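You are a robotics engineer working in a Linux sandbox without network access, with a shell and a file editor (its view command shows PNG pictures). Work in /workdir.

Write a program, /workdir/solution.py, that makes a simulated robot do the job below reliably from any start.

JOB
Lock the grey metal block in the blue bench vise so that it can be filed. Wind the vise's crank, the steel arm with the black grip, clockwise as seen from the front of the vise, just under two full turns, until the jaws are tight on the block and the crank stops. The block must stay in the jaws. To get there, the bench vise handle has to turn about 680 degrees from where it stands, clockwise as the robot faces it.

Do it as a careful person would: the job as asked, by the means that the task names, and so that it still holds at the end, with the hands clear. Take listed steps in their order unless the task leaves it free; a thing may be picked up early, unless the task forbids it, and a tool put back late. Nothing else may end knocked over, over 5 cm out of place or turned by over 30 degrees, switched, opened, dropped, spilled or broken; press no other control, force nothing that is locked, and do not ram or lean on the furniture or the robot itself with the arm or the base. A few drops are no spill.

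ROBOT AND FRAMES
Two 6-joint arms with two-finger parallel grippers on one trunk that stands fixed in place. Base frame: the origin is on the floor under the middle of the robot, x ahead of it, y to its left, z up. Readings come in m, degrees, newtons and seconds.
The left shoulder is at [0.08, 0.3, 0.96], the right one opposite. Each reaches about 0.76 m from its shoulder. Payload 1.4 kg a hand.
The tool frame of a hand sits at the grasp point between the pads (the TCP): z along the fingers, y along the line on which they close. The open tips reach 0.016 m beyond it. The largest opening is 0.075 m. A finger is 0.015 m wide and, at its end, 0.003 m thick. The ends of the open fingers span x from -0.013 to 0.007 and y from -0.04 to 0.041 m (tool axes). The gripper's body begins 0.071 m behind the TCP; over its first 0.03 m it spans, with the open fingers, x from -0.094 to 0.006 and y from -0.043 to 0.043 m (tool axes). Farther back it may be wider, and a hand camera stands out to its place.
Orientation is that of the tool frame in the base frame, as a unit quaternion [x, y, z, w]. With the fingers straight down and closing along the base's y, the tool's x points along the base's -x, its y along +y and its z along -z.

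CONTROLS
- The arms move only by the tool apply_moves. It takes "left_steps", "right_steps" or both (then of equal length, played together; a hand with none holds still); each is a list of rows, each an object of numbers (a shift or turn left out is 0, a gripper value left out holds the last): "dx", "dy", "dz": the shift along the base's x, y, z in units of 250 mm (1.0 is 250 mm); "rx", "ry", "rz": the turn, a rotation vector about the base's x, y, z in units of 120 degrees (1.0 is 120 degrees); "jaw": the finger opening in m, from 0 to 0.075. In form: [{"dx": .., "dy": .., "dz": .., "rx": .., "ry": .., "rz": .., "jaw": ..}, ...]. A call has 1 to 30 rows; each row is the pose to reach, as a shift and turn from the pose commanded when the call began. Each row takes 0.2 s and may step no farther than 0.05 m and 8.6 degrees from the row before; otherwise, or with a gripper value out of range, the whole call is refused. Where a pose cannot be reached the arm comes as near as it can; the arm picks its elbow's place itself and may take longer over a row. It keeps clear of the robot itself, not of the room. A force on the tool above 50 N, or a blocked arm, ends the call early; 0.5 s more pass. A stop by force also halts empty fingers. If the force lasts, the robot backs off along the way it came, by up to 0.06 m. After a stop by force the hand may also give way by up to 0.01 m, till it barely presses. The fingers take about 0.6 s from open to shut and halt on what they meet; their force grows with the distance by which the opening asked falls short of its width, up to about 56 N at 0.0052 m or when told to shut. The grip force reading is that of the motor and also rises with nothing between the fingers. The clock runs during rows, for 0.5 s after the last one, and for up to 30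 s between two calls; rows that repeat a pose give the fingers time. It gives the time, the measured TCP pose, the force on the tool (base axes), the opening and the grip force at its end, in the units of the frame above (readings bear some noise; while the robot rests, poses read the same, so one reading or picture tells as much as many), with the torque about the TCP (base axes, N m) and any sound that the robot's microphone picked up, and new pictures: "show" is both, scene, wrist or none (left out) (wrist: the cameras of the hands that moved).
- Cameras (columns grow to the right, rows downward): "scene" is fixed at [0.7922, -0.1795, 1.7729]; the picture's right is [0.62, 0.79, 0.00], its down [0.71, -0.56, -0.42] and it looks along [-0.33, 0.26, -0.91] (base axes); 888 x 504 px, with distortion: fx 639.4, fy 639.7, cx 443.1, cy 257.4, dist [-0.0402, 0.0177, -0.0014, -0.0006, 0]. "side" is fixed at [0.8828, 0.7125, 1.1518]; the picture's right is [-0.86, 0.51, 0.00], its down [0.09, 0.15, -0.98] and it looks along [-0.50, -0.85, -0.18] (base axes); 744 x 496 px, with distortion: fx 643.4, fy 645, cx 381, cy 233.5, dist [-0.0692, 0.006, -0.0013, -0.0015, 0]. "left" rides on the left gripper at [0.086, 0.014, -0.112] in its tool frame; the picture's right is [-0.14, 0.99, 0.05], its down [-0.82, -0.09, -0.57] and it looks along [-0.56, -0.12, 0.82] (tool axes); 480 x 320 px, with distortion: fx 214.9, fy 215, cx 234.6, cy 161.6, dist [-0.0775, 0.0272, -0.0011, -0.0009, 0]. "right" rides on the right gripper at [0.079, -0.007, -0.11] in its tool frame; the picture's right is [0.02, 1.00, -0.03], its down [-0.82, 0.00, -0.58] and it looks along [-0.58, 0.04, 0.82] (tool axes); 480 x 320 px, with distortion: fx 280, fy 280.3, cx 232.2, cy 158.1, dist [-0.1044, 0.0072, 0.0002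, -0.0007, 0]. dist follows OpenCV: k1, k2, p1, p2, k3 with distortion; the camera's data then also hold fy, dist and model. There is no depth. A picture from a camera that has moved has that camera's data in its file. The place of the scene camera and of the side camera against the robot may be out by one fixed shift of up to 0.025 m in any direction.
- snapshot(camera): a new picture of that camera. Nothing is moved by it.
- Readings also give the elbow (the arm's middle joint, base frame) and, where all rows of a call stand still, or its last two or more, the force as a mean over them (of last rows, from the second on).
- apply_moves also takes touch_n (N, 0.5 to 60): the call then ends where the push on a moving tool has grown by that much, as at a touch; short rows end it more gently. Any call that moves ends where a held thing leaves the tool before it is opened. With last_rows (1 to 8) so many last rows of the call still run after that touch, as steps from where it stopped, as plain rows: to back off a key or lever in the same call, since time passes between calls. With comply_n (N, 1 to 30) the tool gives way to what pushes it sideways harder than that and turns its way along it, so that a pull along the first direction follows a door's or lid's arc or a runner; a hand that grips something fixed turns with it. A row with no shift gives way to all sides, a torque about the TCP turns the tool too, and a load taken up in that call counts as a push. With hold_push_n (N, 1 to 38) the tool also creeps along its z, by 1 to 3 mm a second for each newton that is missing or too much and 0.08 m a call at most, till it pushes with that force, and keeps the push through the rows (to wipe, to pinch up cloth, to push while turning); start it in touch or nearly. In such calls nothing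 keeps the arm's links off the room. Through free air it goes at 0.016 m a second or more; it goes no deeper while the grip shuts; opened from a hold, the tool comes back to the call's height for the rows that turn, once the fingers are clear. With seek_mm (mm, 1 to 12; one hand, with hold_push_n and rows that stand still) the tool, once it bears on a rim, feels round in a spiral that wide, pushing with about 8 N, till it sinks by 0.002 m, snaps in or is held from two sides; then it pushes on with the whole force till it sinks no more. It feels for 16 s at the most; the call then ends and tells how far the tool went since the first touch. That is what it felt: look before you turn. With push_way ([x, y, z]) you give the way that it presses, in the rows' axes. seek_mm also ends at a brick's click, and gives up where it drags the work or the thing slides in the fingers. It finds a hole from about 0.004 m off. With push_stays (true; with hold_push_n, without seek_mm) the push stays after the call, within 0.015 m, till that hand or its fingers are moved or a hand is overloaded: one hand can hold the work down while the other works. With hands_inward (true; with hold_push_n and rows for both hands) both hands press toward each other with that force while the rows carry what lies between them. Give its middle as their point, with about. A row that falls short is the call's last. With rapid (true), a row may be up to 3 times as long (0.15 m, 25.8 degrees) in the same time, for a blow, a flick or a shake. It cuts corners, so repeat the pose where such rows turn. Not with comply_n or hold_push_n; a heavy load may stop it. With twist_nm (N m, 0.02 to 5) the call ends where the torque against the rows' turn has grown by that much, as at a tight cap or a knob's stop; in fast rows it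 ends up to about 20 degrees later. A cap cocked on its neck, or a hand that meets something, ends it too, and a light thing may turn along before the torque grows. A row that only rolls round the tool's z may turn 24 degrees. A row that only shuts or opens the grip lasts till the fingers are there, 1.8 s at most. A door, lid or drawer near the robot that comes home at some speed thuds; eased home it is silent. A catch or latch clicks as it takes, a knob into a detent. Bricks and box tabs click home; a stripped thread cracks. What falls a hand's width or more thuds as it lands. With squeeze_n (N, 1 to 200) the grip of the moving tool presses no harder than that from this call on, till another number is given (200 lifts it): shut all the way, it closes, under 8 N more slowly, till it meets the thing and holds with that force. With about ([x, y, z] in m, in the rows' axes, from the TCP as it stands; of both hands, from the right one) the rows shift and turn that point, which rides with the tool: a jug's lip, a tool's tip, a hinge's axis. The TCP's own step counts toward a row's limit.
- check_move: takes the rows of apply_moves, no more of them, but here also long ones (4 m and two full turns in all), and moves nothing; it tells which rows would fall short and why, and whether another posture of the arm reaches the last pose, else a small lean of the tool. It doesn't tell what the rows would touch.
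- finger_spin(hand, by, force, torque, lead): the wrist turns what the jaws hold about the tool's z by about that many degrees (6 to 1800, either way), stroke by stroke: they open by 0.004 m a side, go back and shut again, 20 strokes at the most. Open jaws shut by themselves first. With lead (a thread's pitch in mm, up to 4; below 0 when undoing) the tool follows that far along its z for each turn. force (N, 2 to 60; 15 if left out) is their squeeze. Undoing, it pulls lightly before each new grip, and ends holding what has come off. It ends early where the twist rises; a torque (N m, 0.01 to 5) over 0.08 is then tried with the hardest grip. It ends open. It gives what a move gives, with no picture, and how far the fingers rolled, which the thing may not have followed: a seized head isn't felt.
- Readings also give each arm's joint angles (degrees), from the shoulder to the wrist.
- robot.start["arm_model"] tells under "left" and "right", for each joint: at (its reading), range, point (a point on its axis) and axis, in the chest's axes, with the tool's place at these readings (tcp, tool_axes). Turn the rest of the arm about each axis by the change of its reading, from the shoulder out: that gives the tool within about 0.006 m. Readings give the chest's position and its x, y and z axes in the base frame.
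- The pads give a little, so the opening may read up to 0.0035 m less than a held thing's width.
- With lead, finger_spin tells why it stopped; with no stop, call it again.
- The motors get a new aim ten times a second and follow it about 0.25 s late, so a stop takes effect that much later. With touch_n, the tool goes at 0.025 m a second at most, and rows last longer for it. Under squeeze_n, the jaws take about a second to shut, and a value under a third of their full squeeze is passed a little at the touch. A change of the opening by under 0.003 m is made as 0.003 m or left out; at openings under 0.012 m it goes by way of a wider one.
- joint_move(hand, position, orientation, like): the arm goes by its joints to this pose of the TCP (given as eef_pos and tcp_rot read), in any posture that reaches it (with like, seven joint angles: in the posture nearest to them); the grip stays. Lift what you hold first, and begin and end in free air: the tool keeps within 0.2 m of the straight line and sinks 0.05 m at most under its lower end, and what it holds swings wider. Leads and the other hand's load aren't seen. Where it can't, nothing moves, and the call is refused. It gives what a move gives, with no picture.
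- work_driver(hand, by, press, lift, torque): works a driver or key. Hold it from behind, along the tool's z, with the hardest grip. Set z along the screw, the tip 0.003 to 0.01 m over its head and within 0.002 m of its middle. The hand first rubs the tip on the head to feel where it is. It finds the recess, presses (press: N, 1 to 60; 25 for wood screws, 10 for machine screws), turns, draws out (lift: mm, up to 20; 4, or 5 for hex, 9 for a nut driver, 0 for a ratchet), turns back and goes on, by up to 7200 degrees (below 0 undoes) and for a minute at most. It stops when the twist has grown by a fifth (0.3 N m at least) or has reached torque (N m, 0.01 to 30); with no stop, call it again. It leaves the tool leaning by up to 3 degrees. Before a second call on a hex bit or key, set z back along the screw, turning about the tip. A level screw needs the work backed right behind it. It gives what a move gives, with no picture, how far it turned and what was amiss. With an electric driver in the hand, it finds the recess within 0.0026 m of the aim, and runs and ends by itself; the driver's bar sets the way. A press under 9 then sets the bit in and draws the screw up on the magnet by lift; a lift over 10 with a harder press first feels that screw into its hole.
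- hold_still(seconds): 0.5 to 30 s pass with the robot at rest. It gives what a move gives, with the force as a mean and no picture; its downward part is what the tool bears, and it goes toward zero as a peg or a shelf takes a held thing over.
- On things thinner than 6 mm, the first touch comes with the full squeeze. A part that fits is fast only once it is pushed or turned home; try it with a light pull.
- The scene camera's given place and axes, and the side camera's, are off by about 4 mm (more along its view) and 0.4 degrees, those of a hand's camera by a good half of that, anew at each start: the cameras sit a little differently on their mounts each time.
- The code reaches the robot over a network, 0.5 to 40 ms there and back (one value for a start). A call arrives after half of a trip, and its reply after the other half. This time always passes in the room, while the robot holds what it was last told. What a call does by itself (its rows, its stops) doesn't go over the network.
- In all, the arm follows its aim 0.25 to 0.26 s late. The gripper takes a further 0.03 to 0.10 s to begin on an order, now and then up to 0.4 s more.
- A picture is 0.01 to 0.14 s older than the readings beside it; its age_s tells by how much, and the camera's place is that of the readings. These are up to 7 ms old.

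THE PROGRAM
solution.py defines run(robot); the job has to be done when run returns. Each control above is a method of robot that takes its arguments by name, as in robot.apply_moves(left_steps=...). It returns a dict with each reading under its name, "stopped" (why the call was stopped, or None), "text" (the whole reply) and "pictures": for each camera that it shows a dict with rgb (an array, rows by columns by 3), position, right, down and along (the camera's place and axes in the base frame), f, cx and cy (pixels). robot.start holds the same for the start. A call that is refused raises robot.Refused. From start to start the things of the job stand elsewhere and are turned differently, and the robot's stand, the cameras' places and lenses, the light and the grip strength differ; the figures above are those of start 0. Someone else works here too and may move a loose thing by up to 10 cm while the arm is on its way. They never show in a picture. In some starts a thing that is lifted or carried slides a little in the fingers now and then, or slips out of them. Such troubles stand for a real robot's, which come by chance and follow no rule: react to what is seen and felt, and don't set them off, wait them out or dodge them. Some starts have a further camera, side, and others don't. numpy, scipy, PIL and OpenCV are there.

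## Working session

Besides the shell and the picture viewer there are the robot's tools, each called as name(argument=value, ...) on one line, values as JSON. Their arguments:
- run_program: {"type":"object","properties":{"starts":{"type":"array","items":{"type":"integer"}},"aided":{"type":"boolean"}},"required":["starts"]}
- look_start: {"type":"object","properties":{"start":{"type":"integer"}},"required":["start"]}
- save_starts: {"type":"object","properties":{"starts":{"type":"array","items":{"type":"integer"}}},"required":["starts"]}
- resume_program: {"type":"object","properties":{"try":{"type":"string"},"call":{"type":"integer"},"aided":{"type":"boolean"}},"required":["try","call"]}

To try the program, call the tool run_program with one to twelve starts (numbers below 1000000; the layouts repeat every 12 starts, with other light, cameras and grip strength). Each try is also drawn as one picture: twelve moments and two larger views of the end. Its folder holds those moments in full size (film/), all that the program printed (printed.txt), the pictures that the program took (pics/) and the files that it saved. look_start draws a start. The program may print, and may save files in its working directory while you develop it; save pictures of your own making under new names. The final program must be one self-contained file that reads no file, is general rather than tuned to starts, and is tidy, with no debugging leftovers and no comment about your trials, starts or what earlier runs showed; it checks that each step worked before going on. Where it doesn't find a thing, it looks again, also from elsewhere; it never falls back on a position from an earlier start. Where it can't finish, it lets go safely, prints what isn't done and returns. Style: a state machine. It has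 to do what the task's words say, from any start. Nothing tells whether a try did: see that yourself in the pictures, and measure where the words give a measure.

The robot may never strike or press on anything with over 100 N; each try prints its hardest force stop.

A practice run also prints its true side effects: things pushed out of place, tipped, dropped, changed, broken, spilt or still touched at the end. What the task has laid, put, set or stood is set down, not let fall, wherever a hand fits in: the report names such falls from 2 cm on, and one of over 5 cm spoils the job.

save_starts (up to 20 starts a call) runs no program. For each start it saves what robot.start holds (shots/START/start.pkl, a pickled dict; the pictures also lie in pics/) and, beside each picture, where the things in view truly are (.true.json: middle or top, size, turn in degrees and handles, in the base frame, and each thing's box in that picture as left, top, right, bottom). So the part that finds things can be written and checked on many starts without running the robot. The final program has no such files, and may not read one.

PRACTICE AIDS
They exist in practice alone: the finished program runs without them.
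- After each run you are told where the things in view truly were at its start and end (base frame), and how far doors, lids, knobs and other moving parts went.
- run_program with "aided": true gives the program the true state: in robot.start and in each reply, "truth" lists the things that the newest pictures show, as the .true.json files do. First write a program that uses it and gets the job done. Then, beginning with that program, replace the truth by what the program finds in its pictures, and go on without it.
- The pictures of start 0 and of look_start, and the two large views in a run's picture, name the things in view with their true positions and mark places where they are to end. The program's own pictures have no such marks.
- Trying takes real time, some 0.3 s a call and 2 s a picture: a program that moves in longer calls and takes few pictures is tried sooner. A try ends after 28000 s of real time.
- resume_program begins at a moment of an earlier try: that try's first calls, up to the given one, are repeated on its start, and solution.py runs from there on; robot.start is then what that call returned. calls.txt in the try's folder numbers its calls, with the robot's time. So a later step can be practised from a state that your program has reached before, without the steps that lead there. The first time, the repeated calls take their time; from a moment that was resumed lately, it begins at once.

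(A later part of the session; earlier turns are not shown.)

```bash
cd /workdir && cat dev/t9.py; cat dev/t10.py; cat dev/t4.py; cat dev/t7.py; cat dev/exp_views.py; cat runs/014_start18/log.txt | cut -c1-260
```

```text
import os,sys,time
os.environ['OMP_NUM_THREADS']='1';os.environ['OPENBLAS_NUM_THREADS']='1'
from vision import *
from show import logs,ov,montage
from geo import truth_pose
import pickle
from multiprocessing import Pool
ALL=CRANK+('hub',)
D=[]
for s in range(12,24):
    for i,e in enumerate([e for e in logs(f'014_start{s}') if 'pic' in e]):
        if e['kind']=='find_grip':
            P,yaw,a=truth_pose(e['truth']);tv=Vise(P,turn(Z*np.degrees(yaw)),a)
            g=Vise(*e['guess']);r=Vise(*e['res'])
            if np.linalg.norm(g.grip-tv.grip)>.04: continue
            e['far']=((g.grip-e['tcp'][0])@e['tcp'][1])[2]>.04;e['s']=s;e['i']=i
            e['bad']=np.linalg.norm(r.grip-g.grip)>.035
            D.append(e)
def v0(V,g,reach): return V.find_grip(g,reach)
def v1(V,g,reach):
    C=[]
    for d in(-4,0,4):
        h=g._replace(axes=g.axes@turn(X*d));h=h._replace(origin=h.origin+g.grip-h.grip)
        C+=best_apart(V.scan_around(h,ALL,g.grip,reach),.004,2)
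    b=best_of(V.refine(c,ALL,(3,)*3) for c in C)
    return b
def v2(V,g,reach):
    C=[V.refine(c,GRIP,(2,)*3) for c in best_apart(V.scan_around(g,GRIP,g.grip,reach),.004,5)+best_apart(V.scan_around(g,ALL,g.grip,reach),.004,3)]
    return max(C,key=lambda c:c.match+V.refine(c,ALL,(3,)*3).match)
def f(k):
    e=D[k];V=View(e['pic']);rng=np.random.default_rng(k);out=[]
    for t in range(3):
        g=Vise(*e['guess']);g=g._replace(origin=g.origin+(t>0)*unit(rng.normal(size=3))*(.012 if e['far'] else .008))
        out.append([tuple(v(V,g,.03 if e['far'] else .02)) for v in(v0,v1,v2)])
    return out
if __name__=='__main__':
    R=Pool().map(f,range(len(D)));pickle.dump(R,open('t9.pkl','wb'))
    E=[];M=[]
    for e,r in zip(D,R):
        G=np.array([[Vise(*x).grip for x in t] for t in r]);ref=np.median(G[:,1:].reshape(-1,3),0)
        E.append(np.linalg.norm(G-ref,axis=2)*1000);M.append([[x[4] for x in t] for t in r])
        if E[-1].max()>7:print(e['s'],e['i'],'far' if e['far'] else 'near',int(e['guess'][2]),E[-1].T.astype(int).tolist(),np.round(M[-1],2).T.tolist())
    E=np.array(E);M=np.array(M);far=np.array([e['far'] for e in D])
    for m in(far,~far):print(m.sum(),np.percentile(E[m],[50,90,99],axis=(0,1)).round(1).T.tolist(),np.percentile(M[m],[0,5,50],axis=(0,1)).round(2).T.tolist())
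import sys
from vision import *
from show import logs,ov,montage
from geo import truth_pose
ims=[]
for r in sys.argv[1:]:
    L=[e for e in logs(r) if e['kind']=='find_vise_near']
    for e in (L[0],L[-1]):
        a=truth_pose(e['truth'])[2] if e['truth'] else 0;v=Vise(*e['res'])
        ims.append(ov(e['pic'],v,size=(320,260),txt='%s %.2f %.2f %.1f'%(r[9:],v.match,View(e['pic']).rated(v,CRANK).match,nearest_angle(v.angle-a,0))))
montage(ims,6)
import os,sys,time
os.environ['OMP_NUM_THREADS']='1';os.environ['OPENBLAS_NUM_THREADS']='1'
from vision import *
from show import logs,ov
from geo import truth_pose,montage
from multiprocessing import Pool
import pickle
np.set_printoptions(suppress=True,precision=1,linewidth=200)
def f(s):
    out=[]
    for e in logs(f'013_start{s}'):
        if e['kind']!='view':continue
        V=View(e['pic']);t=time.time();v=V.find_vise_near(Vise(*e['guess']),.06);P,yaw,_=truth_pose(e['truth'])
        A=turn(Z*np.degrees(yaw));lean=v.axes@A.T;tcp=e['tcp'][0]
        out.append((s,e['hand'],e['i'],v.match,V.rated(v,CRANK).match,V.rated(v,BLOCK).match,v.angle,turn_between(A,v.axes),(tcp+lean.T@(v.origin-tcp)-P)*1000,time.time()-t,tuple(v)))
    return out
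if __name__=='__main__':
    R=sum(Pool().map(f,range(12,24)),[]);pickle.dump(R,open('t4.pkl','wb'))
    for h in('right','left'):
        for i in range(5):
            S=[r for r in R if r[1]==h and r[2]==i]
            print(h,i,'match',' '.join('%2.0f/%2.0f/%2.0f'%(r[3]*100,r[4]*100,r[5]*100) for r in S),'t %.1f'%np.mean([r[9] for r in S]))
            med=lambda r,k:np.median([q[k] for q in R if q[:2]==r[:2]],axis=0)
            print('     ang',np.array([r[6] for r in S]),'rotdev',np.array([np.linalg.norm(r[7]-med(r,7)) for r in S]),'posdev',np.array([int(np.linalg.norm(r[8]-med(r,8))) for r in S]))
    L=[e for e in logs('013_start14') if e['kind']=='view']
    montage([ov(e['pic'],Vise(*r[10]),size=(390,260),crop=False,txt='%s %d %.2f'%r[1:4]) for e,r in zip(L,[r for r in R if r[0]==14])],5)
import os,sys,time
os.environ['OMP_NUM_THREADS']='1';os.environ['OPENBLAS_NUM_THREADS']='1'
from vision import *
import pickle
from multiprocessing import Pool
D=[e for e in pickle.load(open('ref.pkl','rb')) if e['kind']=='look']
def f(i):
    e=D[i];t=time.time();v=View(e['pic']).find_vise(4.)
    return '%2.0f:%3.0f:%3.0f:%.0fs'%(v.match*100,np.linalg.norm(v.origin-e['P'])*1000,turn_between(e['A'],v.axes)[2],time.time()-t)
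if __name__=='__main__':
    R=Pool().map(f,range(len(D)))
    for i in range(0,len(D),4):print(D[i]['s'],' | '.join(R[i:i+4]))
def _main():
    J=_J;J.survey()
    for arm in J.arms:
        J.arm=arm
        for i,((x,out,z),pitch) in enumerate((((0.38, 0.12, 1.14), 68.0), ((0.36, 0.0, 1.08), 58.0))):
            arm.follow([Pose(X * x + arm.outward * out + Z * z, turn(Y * pitch) @ END_ON)])
            _LOG.append(dict(kind='look',i=i,pic=J.view(arm.hand).picture,guess=tuple(J.vise),tcp=tuple(arm.pose),truth=_R.truth,hand=arm.hand,q=arm.joints))
        for i,(place,pitch) in enumerate((((-0.21, 0.0, 0.11), 48.0), ((-0.17, 0.03, 0.15), 62.0),((-0.13, 0.0, 0.15), 68.0),((-0.17, -0.03, 0.12), 55.0), ((-0.20, 0.03, 0.07), 38.0))):
            arm.follow([Pose(J.vise.origin + J.vise.axes @ place,J.vise.axes @ turn(Y * pitch) @ END_ON)])
            _LOG.append(dict(kind='view',i=i,pic=J.view(arm.hand).picture,guess=tuple(J.vise),tcp=tuple(arm.pose),truth=_R.truth,hand=arm.hand,q=arm.joints))
        arm.follow([arm.home])
    find_vise [622.4  -9.8 949. ] 0.65
  0.0 survey    r ang 0.0 [0.0] err [0. 0. 0.] rot [0. 0. 0.] F [-0.6  0.1  0. ] op 75.0 eff 0.0 tilt [57.3 -0.3] O [622.4  -9.8 949. ]
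  3.8 prepare   r ang 0.0 [0.0] err [0. 0. 0.] rot [0. 0. 0.] F [-0.6  0.1  0. ] op 75.0 eff 0.0 tilt [57.3 -0.3] O [622.4  -9.8 949. ]
    find_vise_near match 0.63 crank 0.70 dgrip [34.3  9.7  8.3] drot [ 0.7 -0.9 -3. ] ang -1.6 in tool [-53.6  94.  188.9]
  8.7 inspect   r ang -1.6 [0.0] err [-0.1  0.1  2.4] rot [ 0.4 -0.1  0.2] F [-2.4 -2.1 -2.1] op 75.0 eff 0.0 tilt [47.8  4.9] O [649.4   5.9 956.1]
    find_grip match 0.71 crank 0.53 dgrip [-4.3  9.9  3.5] drot [0.  1.2 1.5] ang -1.6 in tool [-17.2   1.1  68. ]
 13.6 approach  r ang -1.6 [0.0] err [-1.  -3.   4.6] rot [ 0.3 -0.1 -0.6] F [-3.2 -3.6  2.7] op 75.0 eff 0.0 tilt [-0.1 -0.6] O [644.6  15.6 959.6]
    find_grip match 0.78 crank 0.62 dgrip [ 0.9 -1.3  0.7] drot [-0.   0.6 -2.2] ang -1.6 in tool [-2.2  0.5  3. ]
 18.2 grasp     r ang -2.5 [0.3] err [-1.7 -1.4  5.6] rot [-0.1 -0.1 -0.1] F [-4.6 -6.9  1.5] op 21.9 eff 0.0 tilt [-0.1 -0.1] O [645.6  14.4 960.2]
 19.9 wind      r ang 26.1 [25.7] err [-0.3  0.4 -2.2] rot [-3.7  0.7 -0. ] F [ 5.1  6.7 -2.1] op 21.8 eff 0.0 tilt [0.5 0.1] O [ 60.  -31.7 144.2 -66.2]
 21.4 wind      r ang 57.7 [55.0] err [0.3 2.2 2.5] rot [-3.4  0.5  0. ] F [ 5.5  5.  -3.5] op 21.8 eff 0.0 tilt [0.4 0.2] O [ 72.5 -31.6 141.  -37.6]
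 23.2 wind      r ang 89.8 [86.2] err [0.5 5.7 3.1] rot [-3.9 -0.1 -0.3] F [ 1.2  2.6 -0.5] op 21.8 eff 0.0 tilt [-0.  -0.1] O [ 88.5 -34.6 136.2  -6.3]
 24.9 wind      r ang 122.0 [118.8] err [1.  8.9 3.3] rot [-3.9 -0.6  0.7] F [ 0.1  0.6 -0. ] op 21.8 eff 0.0 tilt [-0.4  0.8] O [105.4 -44.3 130.1  25.5]
 26.7 wind      r ang 154.6 [152.0] err [ 0.8 11.8  4. ] rot [-3.5 -1.2  1.7] F [-5.4  5.4  0.9] op 21.8 eff 0.0 tilt [-1.   1.7] O [117.6 -57.1 125.5  58.8]
 28.5 wind      r ang 188.1 [187.0] err [ 0.2 14.3  5.2] rot [-1.9 -1.4  3.2] F [-1.7  2.   2.1] op 21.6 eff 0.0 tilt [-1.2  3.2] O [121.4 -70.8 124.9  94. ]
 28.5 wind      r ang 188.1 [187.0] err [ 0.2 14.3  5.2] rot [-1.9 -1.4  3.2] F [-1.7  2.   2.1] op 21.6 eff 0.0 tilt [-1.2  3.2] O [121.4 -70.8 124.9  94. ]
 29.3 press0    r ang 188.1 [190.0] err [ 0.5 14.5  0.7] rot [-0.  -0.8  3.2] F [-6.8  4.1 -5.4] op 21.6 eff 0.0 tilt [-0.7  3.2] O [121.  -73.2 124.9  96.3]
 30.8 open_hand r ang 191.3 [190.0] err [-0.7  3.4  0.2] rot [-0.1 -0.3  0.5] F [-2.9  1.7 -3.1] op 74.6 eff 0.0 tilt [-0.3  0.5] O [648.8  14.3 960.2]
 36.6 regrip    r ang 191.3 [190.0] err [-1.3  1.7 -3.4] rot [ 0.6 -0.1  0. ] F [-4.9  2.7 -3.3] op 74.6 eff 0.0 tilt [-0.1  0.1] O [648.8  14.3 960.2]
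    find_grip match 0.77 crank 0.77 dgrip [-2.5  1.4 -1.8] drot [ 0.   1.9 -2. ] ang 191.3 in tool [-5.1  0.9 -0.2]
 39.8 grasp     r ang 192.8 [189.3] err [-1.   1.9 -1.1] rot [-0.1 -0.4 -0.1] F [-1.6  1.8 -3.1] op 21.8 eff 0.0 tilt [-0.4 -0.1] O [646.2  15.1 960.4]
 41.5 wind      r ang 220.2 [218.9] err [ 2.3  2.  -4.3] rot [-1.7 -0.9  0.3] F [-2.5  0.8 -5.5] op 21.8 eff 0.0 tilt [-0.9  0.3] O [104.5 -65.7 131.5 -48.3]
 43.1 wind      r ang 246.3 [247.0] err [ 2.9  1.  -6.3] rot [-1.1 -0.5  0.6] F [-3.4 -0.1 -8.2] op 21.8 eff 0.0 tilt [-0.5  0.5] O [100.5 -65.6 133.1 -20.3]
 44.6 wind      r ang 270.2 [272.2] err [  3.2  -1.1 -10.1] rot [-2.1 -0.1  0.7] F [ 0.2 -2.1 -4.1] op 21.8 eff 0.0 tilt [-0.1  0.6] O [ 96.1 -64.  135.2   4.6]
 46.0 wind      r ang 294.1 [296.7] err [ 4.  -3.8 -9.9] rot [-1.8  0.6  0.1] F [-6.6 -7.  -7.5] op 21.8 eff 0.0 tilt [ 0.5 -0. ] O [ 91.4 -61.2 137.4  28.5]
 47.3 wind      r ang 317.2 [319.8] err [  4.4  -6.3 -11.3] rot [-2.6  1.  -0.5] F [-2.6 -6.8 -3.1] op 21.8 eff 0.0 tilt [ 0.9 -0.6] O [ 87.8 -57.7 139.5  51.4]
 48.8 wind      r ang 340.7 [341.9] err [  5.2  -9.1 -10.6] rot [-3.3  1.2 -1.6] F [-0.3 -0.6 -1.7] op 21.8 eff 0.0 tilt [ 0.9 -1.6] O [ 85.4 -53.9 140.9  73.9]
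 50.1 wind      r ang 359.3 [359.5] err [  5.2 -10.2 -11. ] rot [-4.5  1.4 -2. ] F [-0.2 -0.9 -0.6] op 21.8 eff 0.0 tilt [ 1.1 -1.9] O [ 84.8 -50.1 141.2  92.4]
 50.1 wind      r ang 359.3 [359.5] err [  5.2 -10.2 -11. ] rot [-4.5  1.4 -2. ] F [-0.2 -0.9 -0.6] op 21.8 eff 0.0 tilt [ 1.1 -1.9] O [ 84.8 -50.1 141.2  92.4]
 50.8 press0    r ang 359.3 [359.5] err [  5.2 -10.7  -5.7] rot [-3.1  1.4 -2. ] F [-2.9 -3.   1.9] op 21.8 eff 0.0 tilt [ 1.1 -2. ] O [ 84.8 -50.2 141.2  92.3]
 52.4 open_hand r ang 358.9 [359.5] err [ 1.6 -3.7 -0.8] rot [-0.7  0.5 -0.3] F [-2.7 -2.9  0.8] op 75.0 eff 0.0 tilt [ 0.5 -0.3] O [649.   15.1 960.4]
 58.2 regrip    r ang 358.9 [359.5] err [ 0.5 -0.9  6.7] rot [ 0.8 -0.3 -0.1] F [ 4.   4.6 -0.9] op 75.0 eff 0.0 tilt [-0.3 -0.1] O [649.   15.1 960.4]
    find_grip match 0.78 crank 0.64 dgrip [ 2.6 -0.3 -1.6] drot [-0.   0.4 -2.2] ang 358.9 in tool [-4.3  2.1  4.4]
 61.4 grasp     r ang 356.9 [359.7] err [ 0.2 -0.6  3.5] rot [-0.7  0.3 -0. ] F [-2.  -1.8  1.3] op 21.8 eff 0.0 tilt [ 0.3 -0. ] O [651.6  15.  960.4]
 63.2 wind      r ang 382.9 [382.9] err [-1.1 -1.5 -6. ] rot [-4.9  0.9 -1. ] F [-0.1  0.   1.4] op 21.8 eff 0.0 tilt [ 0.6 -0.8] O [ 56.6 -29.7 144.8 -67.4]
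 64.8 wind      r ang 413.3 [410.2] err [-0.4  0.   0.6] rot [-4.1  0.5 -0.7] F [ 5.4  4.9 -4. ] op 21.8 eff 0.0 tilt [ 0.4 -0.5] O [ 68.4 -29.4 141.6 -40.7]
 66.5 wind      r ang 444.8 [439.8] err [0.3 3.6 2.2] rot [-4.9 -0.1 -0.6] F [ 0.2  1.  -1.9] op 21.8 eff 0.0 tilt [-0.1 -0.3] O [ 84.  -32.7 136.8 -11.5]
 68.2 wind      r ang 475.9 [472.0] err [0.1 6.8 1.7] rot [-4.7 -0.6  0. ] F [-4.7  3.8  1.1] op 21.8 eff 0.0 tilt [-0.4  0.2] O [100.9 -41.1 130.7  19.9]
 70.0 wind      r ang 507.9 [504.5] err [-0.1 10.2  3. ] rot [-3.8 -1.1  1. ] F [-5.3  5.3  0.5] op 21.8 eff 0.0 tilt [-0.9  1.1] O [114.4 -53.5 125.6  52.2]
 71.7 wind      r ang 541.1 [539.0] err [-0.2 13.3  4.7] rot [-2.3 -1.5  3.1] F [-6.8  4.5 -2.8] op 21.8 eff 0.0 tilt [-1.3  3.1] O [120.1 -67.5 124.5  86.5]
 71.7 wind      r ang 541.1 [539.0] err [-0.2 13.3  4.7] rot [-2.3 -1.5  3.1] F [-6.8  4.5 -2.8] op 21.8 eff 0.0 tilt [-1.3  3.1] O [120.1 -67.5 124.5  86.5]
 72.5 press0    r ang 541.1 [541.7] err [-0.5 13.3 -0.2] rot [-0.3 -1.   3. ] F [-9.6  6.  -4.9] op 21.8 eff 0.0 tilt [-1.  3.] O [120.1 -69.4 124.5  88.8]
 74.0 open_hand r ang 543.8 [541.8] err [ 1.6  3.7 -5.3] rot [0.1 0.  0.7] F [-2.8  2.2 -2. ] op 74.5 eff 0.0 tilt [0.  0.7] O [654.7  15.  960.4]
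 79.8 regrip    r ang 543.8 [541.8] err [-0.9  1.7 -2.9] rot [ 0.5 -0.2 -0.1] F [-3.2  2.3 -1.5] op 74.5 eff 0.0 tilt [-0.2 -0.1] O [654.7  15.  960.4]
    find_grip match 0.80 crank 0.80 dgrip [-2.5  0.9 -1.5] drot [-0.1 -0.2 -1.9] ang 543.8 in tool [-5.1  2.6 -1.2]
 83.0 grasp     r ang 544.9 [541.0] err [-0.8  1.4 -1.1] rot [-0.  -0.5 -0.1] F [-2.5  3.6 -3.1] op 21.8 eff 0.0 tilt [-0.5 -0.1] O [652.1  15.6 960.5]
 84.8 wind      r ang 572.4 [570.6] err [ 2.4  1.6 -4.1] rot [-1.5 -0.9  0.3] F [-3.9  3.2 -7.5] op 21.8 eff 0.0 tilt [-0.8  0.3] O [103.7 -64.4 130.8 -56. ]
 86.3 wind      r ang 598.7 [599.2] err [ 2.9  1.3 -6. ] rot [-0.8 -0.6  0.4] F [ -6.   -0.8 -10.1] op 21.8 eff 0.0 tilt [-0.6  0.3] O [100.2 -65.4 132.2 -27.9]
 87.9 wind      r ang 623.3 [625.5] err [ 3.4 -1.2 -8.9] rot [-0.9 -0.1  0.3] F [-3.2 -3.5 -7. ] op 21.8 eff 0.0 tilt [-0.1  0.2] O [ 95.7 -64.3 134.4  -2.1]
 89.4 wind      r ang 646.5 [649.6] err [  3.9  -3.6 -11.1] rot [-1.5  0.6  0.2] F [-3.1 -4.  -5.9] op 21.8 eff 0.0 tilt [0.5 0.1] O [ 91.2 -61.4 136.5  21.8]
 90.3 wind      r ang 654.9 [657.9] err [  4.1  -4.6 -10.9] rot [-1.7  0.8 -0.2] F [-6.3 -5.8 -7. ] op 21.8 eff 0.0 tilt [ 0.7 -0.2] O [ 89.6 -60.3 137.4  29.8]
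 91.3 wind      r ang 662.4 [665.1] err [  4.3  -5.8 -12.2] rot [-2.7  0.9 -0.2] F [-1.9 -2.6 -4.8] op 21.8 eff 0.0 tilt [ 0.8 -0.3] O [ 88.4 -59.  137.9  37.1]
 92.2 wind      r ang 668.3 [671.1] err [  4.3  -5.8 -15. ] rot [-4.3  1.2 -0.3] F [-4.3 -7.6 -5. ] op 21.8 eff 0.2 tilt [ 1.  -0.4] O [ 87.5 -58.  138.5  43.1]
 93.0 wind      r ang 673.5 [675.8] err [  4.5  -5.2 -18.4] rot [-5.8  1.7 -0.4] F [-6.8 -9.5 -7.4] op 21.8 eff 0.6 tilt [ 1.  -0.6] O [ 86.7 -57.2 138.9  47.9]
 93.7 wind      r ang 676.2 [678.3] err [  4.8  -3.5 -26.3] rot [-8.7  2.3 -0.4] F [-0.7 -3.4 -2.2] op 21.8 eff 0.6 tilt [ 1.  -0.8] O [ 86.3 -56.8 139.1  50.7]
 95.7 press9    r ang 676.2 [678.3] err [ 18.8  20.8 -91.7] rot [-14.2  13.5   0.2] F [-2.  -7.5 -6.8] op 21.8 eff 0.6 tilt [ 0.5 -1. ] O [ 86.3 -57.4 139.   50.5]
 97.2 press13   r ang 678.5 [678.5] err [  29.6   37.2 -134.2] rot [-19.8  19.3   0.5] F [ -3.4  -6.3 -12.7] op 21.8 eff 0.6 tilt [ 0.3 -1.1] O [ 86.2 -57.7 139.   50.6]
 98.7 press17   r ang 680.2 [679.3] err [  43.4   56.  -174.1] rot [-24.6  25.1   0.9] F [ -1.4  -6.1 -14.1] op 21.8 eff 0.6 tilt [-0.  -1.2] O [ 86.1 -57.9 139.   51.4]
    !! apply_moves ['stopped in row 5 (right hand): the arm was blocked (hand on something outside); the commanded pose is now the measured one']
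The right arm halted: stopped in row 5 (right hand): the arm was blocked (hand on something outside); the commanded pose is now the measured one.
100.8 press21   r ang 682.1 [680.5] err [0. 0. 0.] rot [0. 0. 0.] F [-3.6 -5.2 -1.8] op 21.9 eff 0.6 tilt [ 1.4 -0.9] O [ 86.  -55.6 139.5  52.5]
Setback: the hand lost its hold while tightening.
100.8 tighten   r ang 682.1 [680.5] err [0. 0. 0.] rot [0. 0. 0.] F [-3.6 -5.2 -1.8] op 21.9 eff 0.6 tilt [ 1.4 -0.9] O [654.3  15.6 960.5]
101.5 press0    r ang 677.9 [680.5] err [ 4.8 -8.1 -4.9] rot [-2.7  1.5 -0.6] F [-0.7 -5.3 -0.9] op 21.9 eff 0.0 tilt [ 1.4 -0.7] O [ 86.1 -55.9 139.3  52.6]
103.0 open_hand r ang 678.1 [680.5] err [ 0.8 -8.4 10.3] rot [ 1.5 -1.3 -1.2] F [-1.9 -3.1 -0.5] op 75.0 eff 0.0 tilt [-1.2 -1.2] O [654.3  15.6 960.5]
104.8 recover   r ang 678.1 [680.5] err [1.1 2.2 3.3] rot [ 1.1 -1.1 -0.3] F [ 5.8  7.7 -1.4] op 75.0 eff 0.0 tilt [-1.1 -0.3] O [654.3  15.6 960.5]
    find_vise_near match 0.53 crank 0.63 dgrip [-5.8 -8.   5.1] drot [ 1.7 -0.5 -0. ] ang -42.0 in tool [ 18.   49.  184.4]
108.0 inspect   r ang 678.0 [680.5] err [-1.1 -1.5  4.5] rot [ 0.9 -0.4 -0.1] F [1.5 0.8 2.7] op 75.0 eff 0.0 tilt [24.7 26.4] O [648.    3.6 963.3]
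    find_grip match 0.65 crank 0.56 dgrip [  8.6 -39.2  25.1] drot [-0.   0.5 -0.4] ang 678.0 in tool [-46.3  -7.6  82.1]
112.0 approach  r ang 678.0 [680.5] err [ 1.3 -3.5  2.2] rot [-0.2  0.1  0.1] F [-3.8 -7.1 -0.3] op 75.0 eff 0.0 tilt [0.1 0.1] O [659.2 -34.  989.8]
    find_grip match 0.64 crank 0.64 dgrip [14.2 -9.3  3.3] drot [-0.1  0.8  1.7] ang 678.0 in tool [-12.1  -3.1  15.5]
    find_grip match 0.56 crank 0.56 dgrip [ 3.2 -2.4  2.2] drot [-0.2  1.1  1.9] ang 678.0 in tool [-5.3 -0.7  6.6]
119.0 grasp     r ang 681.9 [680.5] err [-0.3 -0.8  6.8] rot [ 0.6 -0.9  0. ] F [-2.9 -0.6 -0.4] op 21.4 eff 0.0 tilt [-0.9  0. ] O [677.4 -44.6 995.5]
Setback: the grip has left the fingers.
120.3 wind      r ang 681.9 [680.5] err [ -4.8   7.4 -21.1] rot [-12.5   3.8  -0.3] F [-3.6 -0.6  3.8] op 11.4 eff 0.0 tilt [ 3.  -0.8] O [ 93.3 -53.3 135.8  57.2]
121.8 open_hand r ang 681.9 [680.5] err [-0.7  4.5 -6.6] rot [-1.1  0.7  0.5] F [-0.6  0.5 -0.5] op 75.0 eff 0.0 tilt [0.7 0.5] O [677.4 -44.6 995.5]
123.6 recover   r ang 681.9 [680.5] err [ 3.4  5.8 -7.8] rot [-0.6  0.4  0.7] F [ 2.1 -0.  -0.9] op 75.0 eff 0.0 tilt [0.4 0.7] O [677.4 -44.6 995.5]
    find_vise_near match 0.59 crank 0.21 dgrip [ -30.1 -117.    21.2] drot [-1.2  1.4 -0.4] ang 172.5 in tool [ 77.2 -85.5 139.7]
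    find_vise_near match 0.63 crank 0.63 dgrip [-20.8  42.5 -46.4] drot [-1.3  1.2  0. ] ang -41.3 in tool [ 85.   87.7 246.6]
131.5 inspect   r ang 678.7 [680.5] err [-0.6 -2.2  1.9] rot [ 0.5 -0.3 -0.2] F [-1.5 -0.5 -1.1] op 75.0 eff 0.0 tilt [25.7 33.4] O [657.9   3.6 956.4]
    find_grip match 0.67 crank 0.65 dgrip [8.5 1.1 9.7] drot [ 0.   2.1 -0.7] ang 678.7 in tool [-7.9  9.3 78.8]
136.3 approach  r ang 678.7 [680.5] err [ 1.5 -1.7 -0.8] rot [0.1 0.  0.4] F [-3.1 -6.9 -0.1] op 75.0 eff 0.0 tilt [0.  0.4] O [666.3   5.4 966.1]
    find_grip match 0.76 crank 0.76 dgrip [-9.9  1.  -4.1] drot [ 0.5 -0.4  0.7] ang 678.7 in tool [-2.8 -1.8 -8.1]
    find_grip match 0.73 crank 0.73 dgrip [-2.   2.4  0.5] drot [0.4 0.3 0.2] ang 678.7 in tool [-4.6  1.7  1.8]
143.0 grasp     r ang 679.4 [680.3] err [ 0.8  4.9 -4.2] rot [-0.1 -0.1  0.6] F [3.1 2.  1.3] op 21.8 eff 0.0 tilt [-0.1  0.6] O [654.2   8.1 962.5]
144.1 wind      r ang 679.4 [679.4] err [ -0.5   4.7 -24.3] rot [-9.3  1.8  1.1] F [-8.  -8.6 -4.6] op 21.9 eff 0.0 tilt [1.5 0.6] O [ 87.9 -53.7 138.6  57.6]
145.9 press8    r ang 679.4 [679.5] err [ 10.9  27.  -87.7] rot [-13.9  12.8   1.5] F [ 0.7  0.4 -6.2] op 21.9 eff 0.0 tilt [0.9 0.3] O [ 88.1 -54.7 138.4  57.2]
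147.4 press12   r ang 681.4 [679.5] err [  21.4   42.7 -131.2] rot [-19.8  18.5   1.8] F [ -0.8  -1.4 -11.3] op 21.9 eff 0.0 tilt [0.6 0.2] O [ 88.  -54.9 138.3  57.2]
148.9 press16   r ang 682.8 [679.5] err [  34.6   61.  -172.2] rot [-25.6  24.4   2.1] F [ -1.2  -0.8 -15.9] op 21.9 eff 0.0 tilt [0.5 0.2] O [ 88.  -55.2 138.3  57.2]
    !! apply_moves ['stopped in row 5 (right hand): the arm was blocked (hand on something outside); the commanded pose is now the measured one']
The right arm halted: stopped in row 5 (right hand): the arm was blocked (hand on something outside); the commanded pose is now the measured one.
151.0 press20   r ang 684.0 [679.7] err [0. 0. 0.] rot [0. 0. 0.] F [-3.5 -1.9 -1.5] op 21.9 eff 0.0 tilt [1.7 0.8] O [ 88.1 -53.1 138.5  57.5]
Setback: the hand lost its hold while tightening.
151.0 tighten   r ang 684.0 [679.7] err [0. 0. 0.] rot [0. 0. 0.] F [-3.5 -1.9 -1.5] op 21.9 eff 0.0 tilt [1.7 0.8] O [654.3   8.1 962.5]
151.7 press0    r ang 679.4 [679.7] err [-0.3  1.3 -5.6] rot [-2.7  1.1  0.5] F [-1.4 -2.3  0.7] op 21.9 eff 0.0 tilt [1.  0.4] O [ 88.1 -54.9 138.4  56.9]
153.3 open_hand r ang 679.2 [679.7] err [-0.1 -5.6  7.5] rot [ 1.3 -1.2 -0.8] F [-1.1 -2.6 -0.1] op 75.0 eff 0.0 tilt [-1.1 -0.8] O [654.2   8.1 962.5]
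155.0 recover   r ang 679.2 [679.7] err [0.8 0.3 2.8] rot [ 1.2 -1.2 -0.6] F [4.8 5.3 0.1] op 75.0 eff 0.0 tilt [-1.1 -0.5] O [654.2   8.1 962.5]
    find_vise_near match 0.58 crank 0.66 dgrip [-4.3 -7.5  3. ] drot [-0.5  1.6  0.1] ang -42.2 in tool [ 28.5  33.8 217.8]
158.6 inspect   r ang 677.8 [679.7] err [-0.8  2.3 -0.6] rot [0.2 0.1 0.2] F [-3.5  0.2 -3.2] op 75.0 eff 0.0 tilt [26.3 34.6] O [655.3   3.4 971.1]
    find_grip match 0.65 crank 0.62 dgrip [12.4  1.7 -4.9] drot [ 0.1  1.9 -0.1] ang 677.8 in tool [ 1.9  0.1 85.4]
162.8 approach  r ang 677.8 [679.7] err [-1.1 -1.5 -1.8] rot [-0.3  0.1  0.3] F [-3.  -5.6 -0.7] op 75.0 eff 0.0 tilt [0.1 0.2] O [667.7   5.7 966.4]
    find_grip match 0.79 crank 0.79 dgrip [-11.7   0.9  -3.7] drot [ 0.4 -2.1  0.6] ang 677.8 in tool [ -2.4  -0.8 -11.2]
    find_grip match 0.74 crank 0.74 dgrip [-1.3  2.2 -0.3] drot [ 0.3 -1.6  0.2] ang 677.8 in tool [-0.4 -1.1  2. ]
172.1 grasp     r ang 678.6 [679.5] err [-0.8  0.1 -0.2] rot [ 0.  -0.1  0.3] F [-3.1 -1.9 -1.9] op 21.8 eff 0.0 tilt [-0.1  0.3] O [654.7   8.1 962.1]
173.3 wind      r ang 679.3 [678.9] err [ -0.6   0.3 -23.3] rot [-9.8  1.6  0.8] F [-5.4 -6.4 -5.1] op 22.3 eff 0.0 tilt [1.4 0.2] O [ 88.3 -50.8 138.4  57.3]
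175.3 press8    r ang 679.3 [678.9] err [ 10.   23.4 -88.7] rot [-14.2  12.6   1.4] F [-2.3 -1.9 -7.5] op 22.3 eff 0.0 tilt [0.9 0. ] O [ 88.4 -51.5 138.3  56.9]
176.8 press12   r ang 681.3 [678.9] err [  19.6   39.4 -132.8] rot [-20.   18.3   1.7] F [ -5.8  -5.7 -14.7] op 22.3 eff 0.0 tilt [ 0.6 -0.1] O [ 88.3 -51.8 138.3  56.9]
178.4 press16   r ang 682.7 [679.1] err [  32.8   58.1 -174. ] rot [-25.8  24.1   2. ] F [ -9.7 -10.1 -17. ] op 22.3 eff 0.0 tilt [ 0.4 -0.3] O [ 88.3 -52.1 138.2  57.1]
    !! apply_moves ['stopped in row 5 (right hand): the arm was blocked (hand on something outside); the commanded pose is now the measured one']
The right arm halted: stopped in row 5 (right hand): the arm was blocked (hand on something outside); the commanded pose is now the measured one.
180.4 press20   r ang 684.0 [679.8] err [0. 0. 0.] rot [0. 0. 0.] F [-6.3 -4.9 -4.4] op 22.4 eff 0.0 tilt [1.7 0.1] O [ 88.3 -50.1 138.5  57.7]
Setback: the hand lost its hold while tightening.
180.4 tighten   r ang 684.0 [679.8] err [0. 0. 0.] rot [0. 0. 0.] F [-6.3 -4.9 -4.4] op 22.4 eff 0.0 tilt [1.7 0.1] O [654.8   8.1 962.1]
181.2 press0    r ang 679.8 [679.8] err [-0.5 -2.  -5.5] rot [-2.8  1.1  0. ] F [-2.5 -4.   0.8] op 22.3 eff 0.0 tilt [ 1.1 -0.1] O [ 88.3 -51.9 138.4  57. ]
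182.9 open_hand r ang 679.7 [679.8] err [ 0.3 -7.5  6.3] rot [ 1. -1. -1.] F [-2.5 -3.3 -0.3] op 75.0 eff 0.0 tilt [-1.  -0.9] O [654.7   8.1 962.1]
184.7 recover   r ang 679.7 [679.8] err [1.4 3.  2.8] rot [ 0.9 -1.2 -0.3] F [ 2.8  4.5 -0.6] op 75.0 eff 0.0 tilt [-1.2 -0.3] O [654.7   8.1 962.1]
    find_vise_near match 0.56 crank 0.60 dgrip [-1.7 -3.8  5.9] drot [ 1.5 -3.1 -0.4] ang -42.8 in tool [ 20.6  56.9 185.3]
187.8 inspect   r ang 677.2 [679.8] err [-1.3 -2.4  3.5] rot [ 0.7 -0.2 -0.1] F [-4.  -1.9 -6. ] op 75.0 eff 0.0 tilt [24.5 26.9] O [645.9   3.9 962.4]
    find_grip match 0.67 crank 0.60 dgrip [  8.5 -38.3  23.7] drot [ 0.1  2.  -0. ] ang 677.2 in tool [-44.6  -4.9  83.2]
191.5 approach  r ang 677.2 [679.8] err [ 0.2 -3.4 -1.8] rot [-0.4  0.3  0.1] F [-3.1 -6.4 -0.8] op 75.0 eff 0.0 tilt [0.3 0.1] O [657.2 -32.9 987.2]
    find_grip match 0.59 crank 0.59 dgrip [ 16.5 -10.4   7.4] drot [-0.2  1.4  1.8] ang 677.2 in tool [-13.1  -1.4  20.5]
    find_grip match 0.57 crank 0.57 dgrip [ 4.5 -3.1  2.2] drot [0.5 2.  1. ] ang 677.2 in tool [-8.1  0.3  6.6]
198.7 grasp     r ang 681.1 [679.8] err [-1.7 -3.8  9.8] rot [ 0.9 -1.1 -0.2] F [-0.9 -0.8  0.9] op 22.1 eff 0.0 tilt [-1.1 -0.2] O [679.3 -44.9 996.7]
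Setback: the grip has left the fingers.
200.1 wind      r ang 681.1 [679.8] err [ -5.1   9.2 -20.1] rot [-11.6   3.2   0.1] F [-4.7 -0.1  0.7] op 13.3 eff 0.0 tilt [ 2.5 -0.4] O [ 93.  -54.  135.   56.7]
201.6 open_hand r ang 681.1 [679.8] err [-3.2  7.8 -9.1] rot [-1.5  1.1  0.8] F [-0.9  0.4 -0.5] op 75.0 eff 0.0 tilt [1.  0.8] O [679.3 -44.9 996.7]
203.3 recover   r ang 681.1 [679.8] err [ 1.1  6.  -7. ] rot [-0.5  0.4  0.6] F [ 4.   4.8 -0.5] op 75.0 eff 0.0 tilt [0.3 0.6] O [679.3 -44.9 996.7]
    find_vise_near match 0.61 crank 0.14 dgrip [-22.5  62.9  -8.4] drot [-0.7  1.3 -0.4] ang -14.5 in tool [114.6  83.6 203.5]
    find_vise_near match 0.62 crank 0.62 dgrip [-23.5  44.7 -47.8] drot [-1.1  1.3  0.2] ang -41.7 in tool [ 90.6  87.5 247.3]
211.0 inspect   r ang 678.3 [679.8] err [-0.4 -3.5  2.2] rot [ 0.5 -0.5 -0.2] F [-1.6 -0.8 -0.7] op 75.0 eff 0.0 tilt [25.1 33.6] O [657.3   3.9 955.6]
    find_grip match 0.70 crank 0.68 dgrip [6.9 1.  8.1] drot [ 0.1  3.  -0.2] ang 678.3 in tool [-4.7  7.3 78.1]
215.9 approach  r ang 678.3 [679.8] err [ 0.7 -3.8  0.1] rot [-0.1  0.2  0.2] F [-2.5 -4.9  1. ] op 75.0 eff 0.0 tilt [0.2 0.2] O [664.2   5.4 963.6]
    find_grip match 0.78 crank 0.78 dgrip [-8.1  0.4 -1.5] drot [ 0.3 -0.2  0.8] ang 678.3 in tool [-5.   1.1 -5.8]
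    find_grip match 0.77 crank 0.77 dgrip [-1.1  2.3 -0. ] drot [ 0.3 -0.4  0.8] ang 678.3 in tool [-1.4 -1.   0.9]
223.6 grasp     r ang 678.3 [678.7] err [ 0.1  4.  -4.5] rot [-0.8  0.3  0.3] F [1.8 2.  0.3] op 21.8 eff 0.0 tilt [0.2 0.3] O [654.8   7.6 962.1]
224.7 wind      r ang 678.8 [678.4] err [ -0.3   2.1 -23.6] rot [-9.3  1.9  0.8] F [-10.2 -10.4  -8.7] op 21.9 eff 0.0 tilt [1.5 0.4] O [ 88.1 -54.4 138.8  56.1]
226.7 press8    r ang 678.8 [678.5] err [ 11.5  25.2 -87.4] rot [-13.9  12.8   1.4] F [-4.6 -5.1 -8.3] op 21.9 eff 0.0 tilt [0.9 0.2] O [ 88.2 -55.2 138.5  55.7]
228.2 press12   r ang 680.8 [678.5] err [  21.4   41.2 -131. ] rot [-19.5  18.7   1.7] F [ -3.9  -3.4 -12.2] op 21.9 eff 0.0 tilt [0.8 0. ] O [ 88.2 -55.5 138.5  55.6]
229.7 press16   r ang 682.0 [678.8] err [  35.3   59.5 -170.7] rot [-25.   24.5   1.9] F [ -4.   -5.7 -16.3] op 21.9 eff 0.0 tilt [ 0.4 -0.2] O [ 88.1 -55.8 138.5  55.9]
    !! apply_moves ['stopped in row 5 (right hand): the arm was blocked (hand on something outside); the commanded pose is now the measured one']
The right arm halted: stopped in row 5 (right hand): the arm was blocked (hand on something outside); the commanded pose is now the measured one.
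231.8 press20   r ang 683.6 [679.5] err [0. 0. 0.] rot [0. 0. 0.] F [-1.7 -2.3 -1.9] op 21.9 eff 0.0 tilt [1.7 0.4] O [ 88.2 -53.8 138.7  56.7]
Setback: the hand lost its hold while tightening.
231.8 tighten   r ang 683.6 [679.5] err [0. 0. 0.] rot [0. 0. 0.] F [-1.7 -2.3 -1.9] op 21.9 eff 0.0 tilt [1.7 0.4] O [654.9   7.6 962.1]
232.5 press0    r ang 679.4 [679.5] err [-0.1 -0.7 -5.5] rot [-2.7  1.3  0.4] F [-4.4 -6.  -0.8] op 21.9 eff 0.0 tilt [1.2 0.2] O [ 88.2 -55.2 138.5  56.2]
234.1 open_hand r ang 679.3 [679.5] err [ 0.5 -6.9  6.8] rot [ 1.1 -0.9 -1. ] F [-2.  -4.2 -1. ] op 74.8 eff 0.0 tilt [-0.9 -0.9] O [654.9   7.6 962.1]
235.8 give_up   r ang 679.3 [679.5] err [0.5 0.6 3.1] rot [ 1.2 -1.1 -0.2] F [ 4.2  5.7 -0.4] op 74.8 eff 0.0 tilt [-1.1 -0.2] O [654.9   7.6 962.1]
Not done: the vise is not known to be tight, as the hand lost its hold while tightening. The crank has been turned by 681 degrees.
242.9 finish    r ang 679.3 [679.5] err [ 1.5 -5.6 12.8] rot [ 1.4 -0.1 -2.2] F [ 2.4 -1.   2.1] op 74.8 eff 0.0 tilt [42.6 38.1] O [654.9   7.6 962.1]
```

```bash
cd /workdir && grep -n -B3 -A6 '!!' runs/014_start13/log.txt | cut -c1-330 | head -80; ls runs
```

```text
16- 29.9 wind      r ang 187.4 [183.0] err [ 5.6 11.9  3. ] rot [-1.1 -0.8  3. ] F [2.7 0.8 0.1] op 21.6 eff 0.0 tilt [-0.8  3. ] O [145.2 -83.2 113.2  93. ]
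17- 29.9 wind      r ang 187.4 [183.0] err [ 5.6 11.9  3. ] rot [-1.1 -0.8  3. ] F [2.7 0.8 0.1] op 21.6 eff 0.0 tilt [-0.8  3. ] O [145.2 -83.2 113.2  93. ]
18- 30.6 press0    r ang 187.4 [185.2] err [ 5.3 12.3 -1. ] rot [-0.9 -0.3  2.8] F [ 3.7 -1.4 -3.5] op 21.6 eff 0.0 tilt [-1.   2.9] O [145.1 -84.4 113.3  95.1]
19:    !! apply_moves ["right hand out of reach, approached as far as the arm can: row 1 (row 1: the arm can't take that pose from this posture; short by 0.0 m and 3.0 degrees)"]
20-The right arm halted: out of reach.
21- 32.8 open_hand r ang 189.5 [185.2] err [ 5.9 13.8 -1.6] rot [-0.9 -0.1  3.2] F [ 0.1 -0.3  0.3] op 74.4 eff 0.0 tilt [-0.8  3.4] O [ 602.8 -122.2  955.2]
22- 38.5 regrip    r ang 189.5 [185.2] err [-1.1  0.9 -2.1] rot [-0.2  0.5 -3. ] F [-1.7  1.5 -0.5] op 74.4 eff 0.0 tilt [ 0.4 -3. ] O [ 602.8 -122.2  955.2]
23-    find_grip match 0.82 crank 0.82 dgrip [ 1.4 -1.3  2.2] drot [-0.2 -0.  -4.6] ang 189.5 in tool [-3.9 -0.2  4.7]
24- 41.0 grasp     r ang 188.1 [185.1] err [-1.   0.8 -2.3] rot [-0.6  0.4 -3.1] F [-2.5  0.9 -3.6] op 21.9 eff 0.0 tilt [ 0.4 -3.1] O [ 604.1 -123.2  955.1]
25- 42.8 wind      r ang 213.5 [212.0] err [-3.   1.7 -7.6] rot [-1.5  0.6 -1.6] F [-5.8 -0.1 -7.3] op 21.9 eff 0.0 tilt [ 0.6 -1.6] O [135.9 -86.5 123.3 -56. ]
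26:    !! apply_moves ['right hand out of reach, approached as far as the arm can: row 3 (row 3: joint 4 at its end (1 is at the shoulder); short by 0.009 m and 5.0 degrees)']
27-The right arm halted: out of reach.
28-Setback: the arm was stopped while winding.
29- 43.9 wind      r ang 213.5 [222.1] err [ -3.4   6.1 -16.1] rot [-6.4  1.  -0.7] F [ -9.4  -0.8 -10.1] op 21.9 eff 0.0 tilt [ 0.9 -0.7] O [134.6 -86.4 125.1 -45.5]
30- 44.6 press0    r ang 223.0 [221.9] err [-2.4  2.9 -7.2] rot [-3.4  1.1 -0.7] F [-1.8 -2.1  1.1] op 21.6 eff 0.0 tilt [ 1.1 -0.7] O [134.7 -86.5 125.1 -45.9]
31- 46.1 open_hand r ang 221.8 [221.9] err [-0.2  1.7 -7.3] rot [-5.5  0.1 -1.9] F [-1.3  0.9 -0.4] op 74.7 eff 0.0 tilt [ 0.  -1.8] O [ 604.7 -123.3  955.1]
32:    !! apply_moves ['right hand out of reach, approached as far as the arm can: row 4 (row 4: joint 4 at its end (1 is at the shoulder); short by 0.013 m and 0.0 degrees)']
33-The right arm halted: out of reach.
34-Setback: the hand did not come free.
35- 47.5 recover   r ang 221.8 [221.9] err [14.2  5.7 -1.6] rot [-7.5 -1.6 -1.9] F [2.7 1.3 2.1] op 74.7 eff 0.0 tilt [-2.4 -0.4] O [ 604.7 -123.3  955.1]
36- 48.6 open_hand r ang 221.8 [221.9] err [14.2  5.7 -1.6] rot [-7.5 -1.6 -1.9] F [2.1 0.1 2. ] op 74.7 eff 0.0 tilt [-2.4 -0.4] O [ 604.7 -123.3  955.1]
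37- 50.5 recover   r ang 221.8 [221.9] err [15.1  1.5 -5. ] rot [-7.5 -1.7 -1.9] F [3.  2.7 5.1] op 74.7 eff 0.0 tilt [-3.7  1.8] O [ 604.7 -123.3  955.1]
38-    find_vise_near match 0.62 crank 0.61 dgrip [ -6.9 -10.7   1.7] drot [0.  0.5 0.1] ang -137.8 in tool [ 40.4 -99.1 197.6]
--
50- 75.8 wind      r ang 359.7 [361.8] err [  0.4  -7.3 -10.2] rot [-3.2  0.3 -1.7] F [-2.4 -2.4 -2.6] op 21.6 eff 0.0 tilt [ 0.3 -1.8] O [119.4 -66.3 136.3  92.3]
51- 75.8 wind      r ang 359.7 [361.8] err [  0.4  -7.3 -10.2] rot [-3.2  0.3 -1.7] F [-2.4 -2.4 -2.6] op 21.6 eff 0.0 tilt [ 0.3 -1.8] O [119.4 -66.3 136.3  92.3]
52- 76.5 press0    r ang 359.7 [361.8] err [ 0.3 -7.5 -5.4] rot [-3.   0.3 -1.7] F [-4.5 -3.6  0.6] op 21.6 eff 0.0 tilt [ 0.3 -1.8] O [119.4 -66.3 136.3  92.3]
53:    !! apply_moves ["right hand out of reach, approached as far as the arm can: row 1 (row 1: the arm can't take that pose from this posture; short by 0.0 m and 3.0 degrees)"]
54-The right arm halted: out of reach.
55- 78.1 open_hand r ang 359.5 [361.6] err [ 0.3 -8.3 -5. ] rot [-3.2  0.2 -1.8] F [-0.5 -0.2  0.9] op 75.0 eff 0.0 tilt [ 0.2 -1.9] O [ 606.6 -123.3  953.7]
56- 83.9 regrip    r ang 359.5 [361.6] err [-1.8 -0.4  3.5] rot [-2.7 -0.4  1.8] F [-3.9 -5.2  2.2] op 75.0 eff 0.0 tilt [-0.3  1.7] O [ 606.6 -123.3  953.7]
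57-    find_grip match 0.82 crank 0.64 dgrip [-1.5  0.6  3.5] drot [-0.2 -1.2 -4.2] ang 359.5 in tool [-4.8 -5.8  0.3]
58- 87.0 grasp     r ang 359.4 [359.4] err [-1.5 -0.5  3.2] rot [-2.8 -0.3  1.8] F [-2.1 -1.1  1.4] op 21.9 eff 0.0 tilt [-0.2  1.7] O [ 605.  -122.8  953.7]
59- 88.8 wind      r ang 388.1 [386.1] err [ 1.3  0.3 -1.9] rot [-5.4 -0.5  1.6] F [ 4.5  1.9 -2.8] op 21.6 eff 0.0 tilt [-0.4  1.5] O [103.9 -52.  139.2 -68. ]
--
84-125.1 press21   r ang 679.9 [679.7] err [  37.4   74.1 -195.5] rot [-28.9  29.9   0. ] F [  7.   11.7 -24.9] op 22.2 eff 1.4 tilt [ 2.6 -0.7] O [120.2 -68.4 136.1  53.2]
85-125.1 tighten   r ang 682.3 [679.7] err [  37.4   66.  -198.4] rot [-28.9  29.9  -1.2] F [  7.   10.7 -25.4] op 22.2 eff 1.4 tilt [ 2.6 -0.8] O [ 611.8 -124.7  953.6]
86-129.3 press0    r ang 682.3 [679.7] err [ -4.9  -3.2 -13.5] rot [-5.6  2.3 -1.3] F [-8.7 -8.2 -1.8] op 21.9 eff 1.4 tilt [ 2.3 -1.4] O [120.1 -71.  136.3  50.2]
87:    !! apply_moves ["right hand out of reach, approached as far as the arm can: row 1 (row 1: the arm can't take that pose from this posture; short by 0.0 m and 3.0 degrees)"]
88-The right arm halted: out of reach.
89-130.8 open_hand r ang 676.9 [679.7] err [ -5.1  -2.3 -14.4] rot [-5.8  2.6 -1.2] F [-1.9 -2.  -0.8] op 75.0 eff 1.4 tilt [ 2.7 -1.4] O [ 611.7 -124.6  953.6]
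90-132.6 let_go    r ang 676.9 [679.7] err [ 1.4  3.8 -4.8] rot [-6.5  2.7 -0.7] F [3.4 1.8 1.2] op 75.0 eff 1.4 tilt [ 2.8 -0.9] O [ 611.7 -124.6  953.6]
91-    find_vise_near match 0.63 crank 0.69 dgrip [-1.9 -9.5  5.6] drot [ 0.  -0.1 -0.5] ang -40.6 in tool [ 45.3  30.2 216.8]
92-136.3 verify    r ang 679.4 [679.7] err [-0.6  1.7 -0.6] rot [-0.6 -0.2  0.4] F [6.2 0.5 6. ] op 75.0 eff 1.4 tilt [33.8 35.3] O [ 608.5 -136.5  955.8]
93-Done: the crank stopped after 680 degrees.
002_start2
003_start2
004_start2
005_start2
010_start0
010_start1
010_start3
011_start0
012_start1
012_start3
012_start4
013_start12
013_start13
013_start14
013_start15
013_start16
013_start17
013_start18
013_start19
013_start20
013_start21
013_start22
013_start23
014_start12
014_start13
014_start14
014_start15
014_start16
014_start17
014_start18
014_start19
014_start20
014_start21
014_start22
014_start23
```

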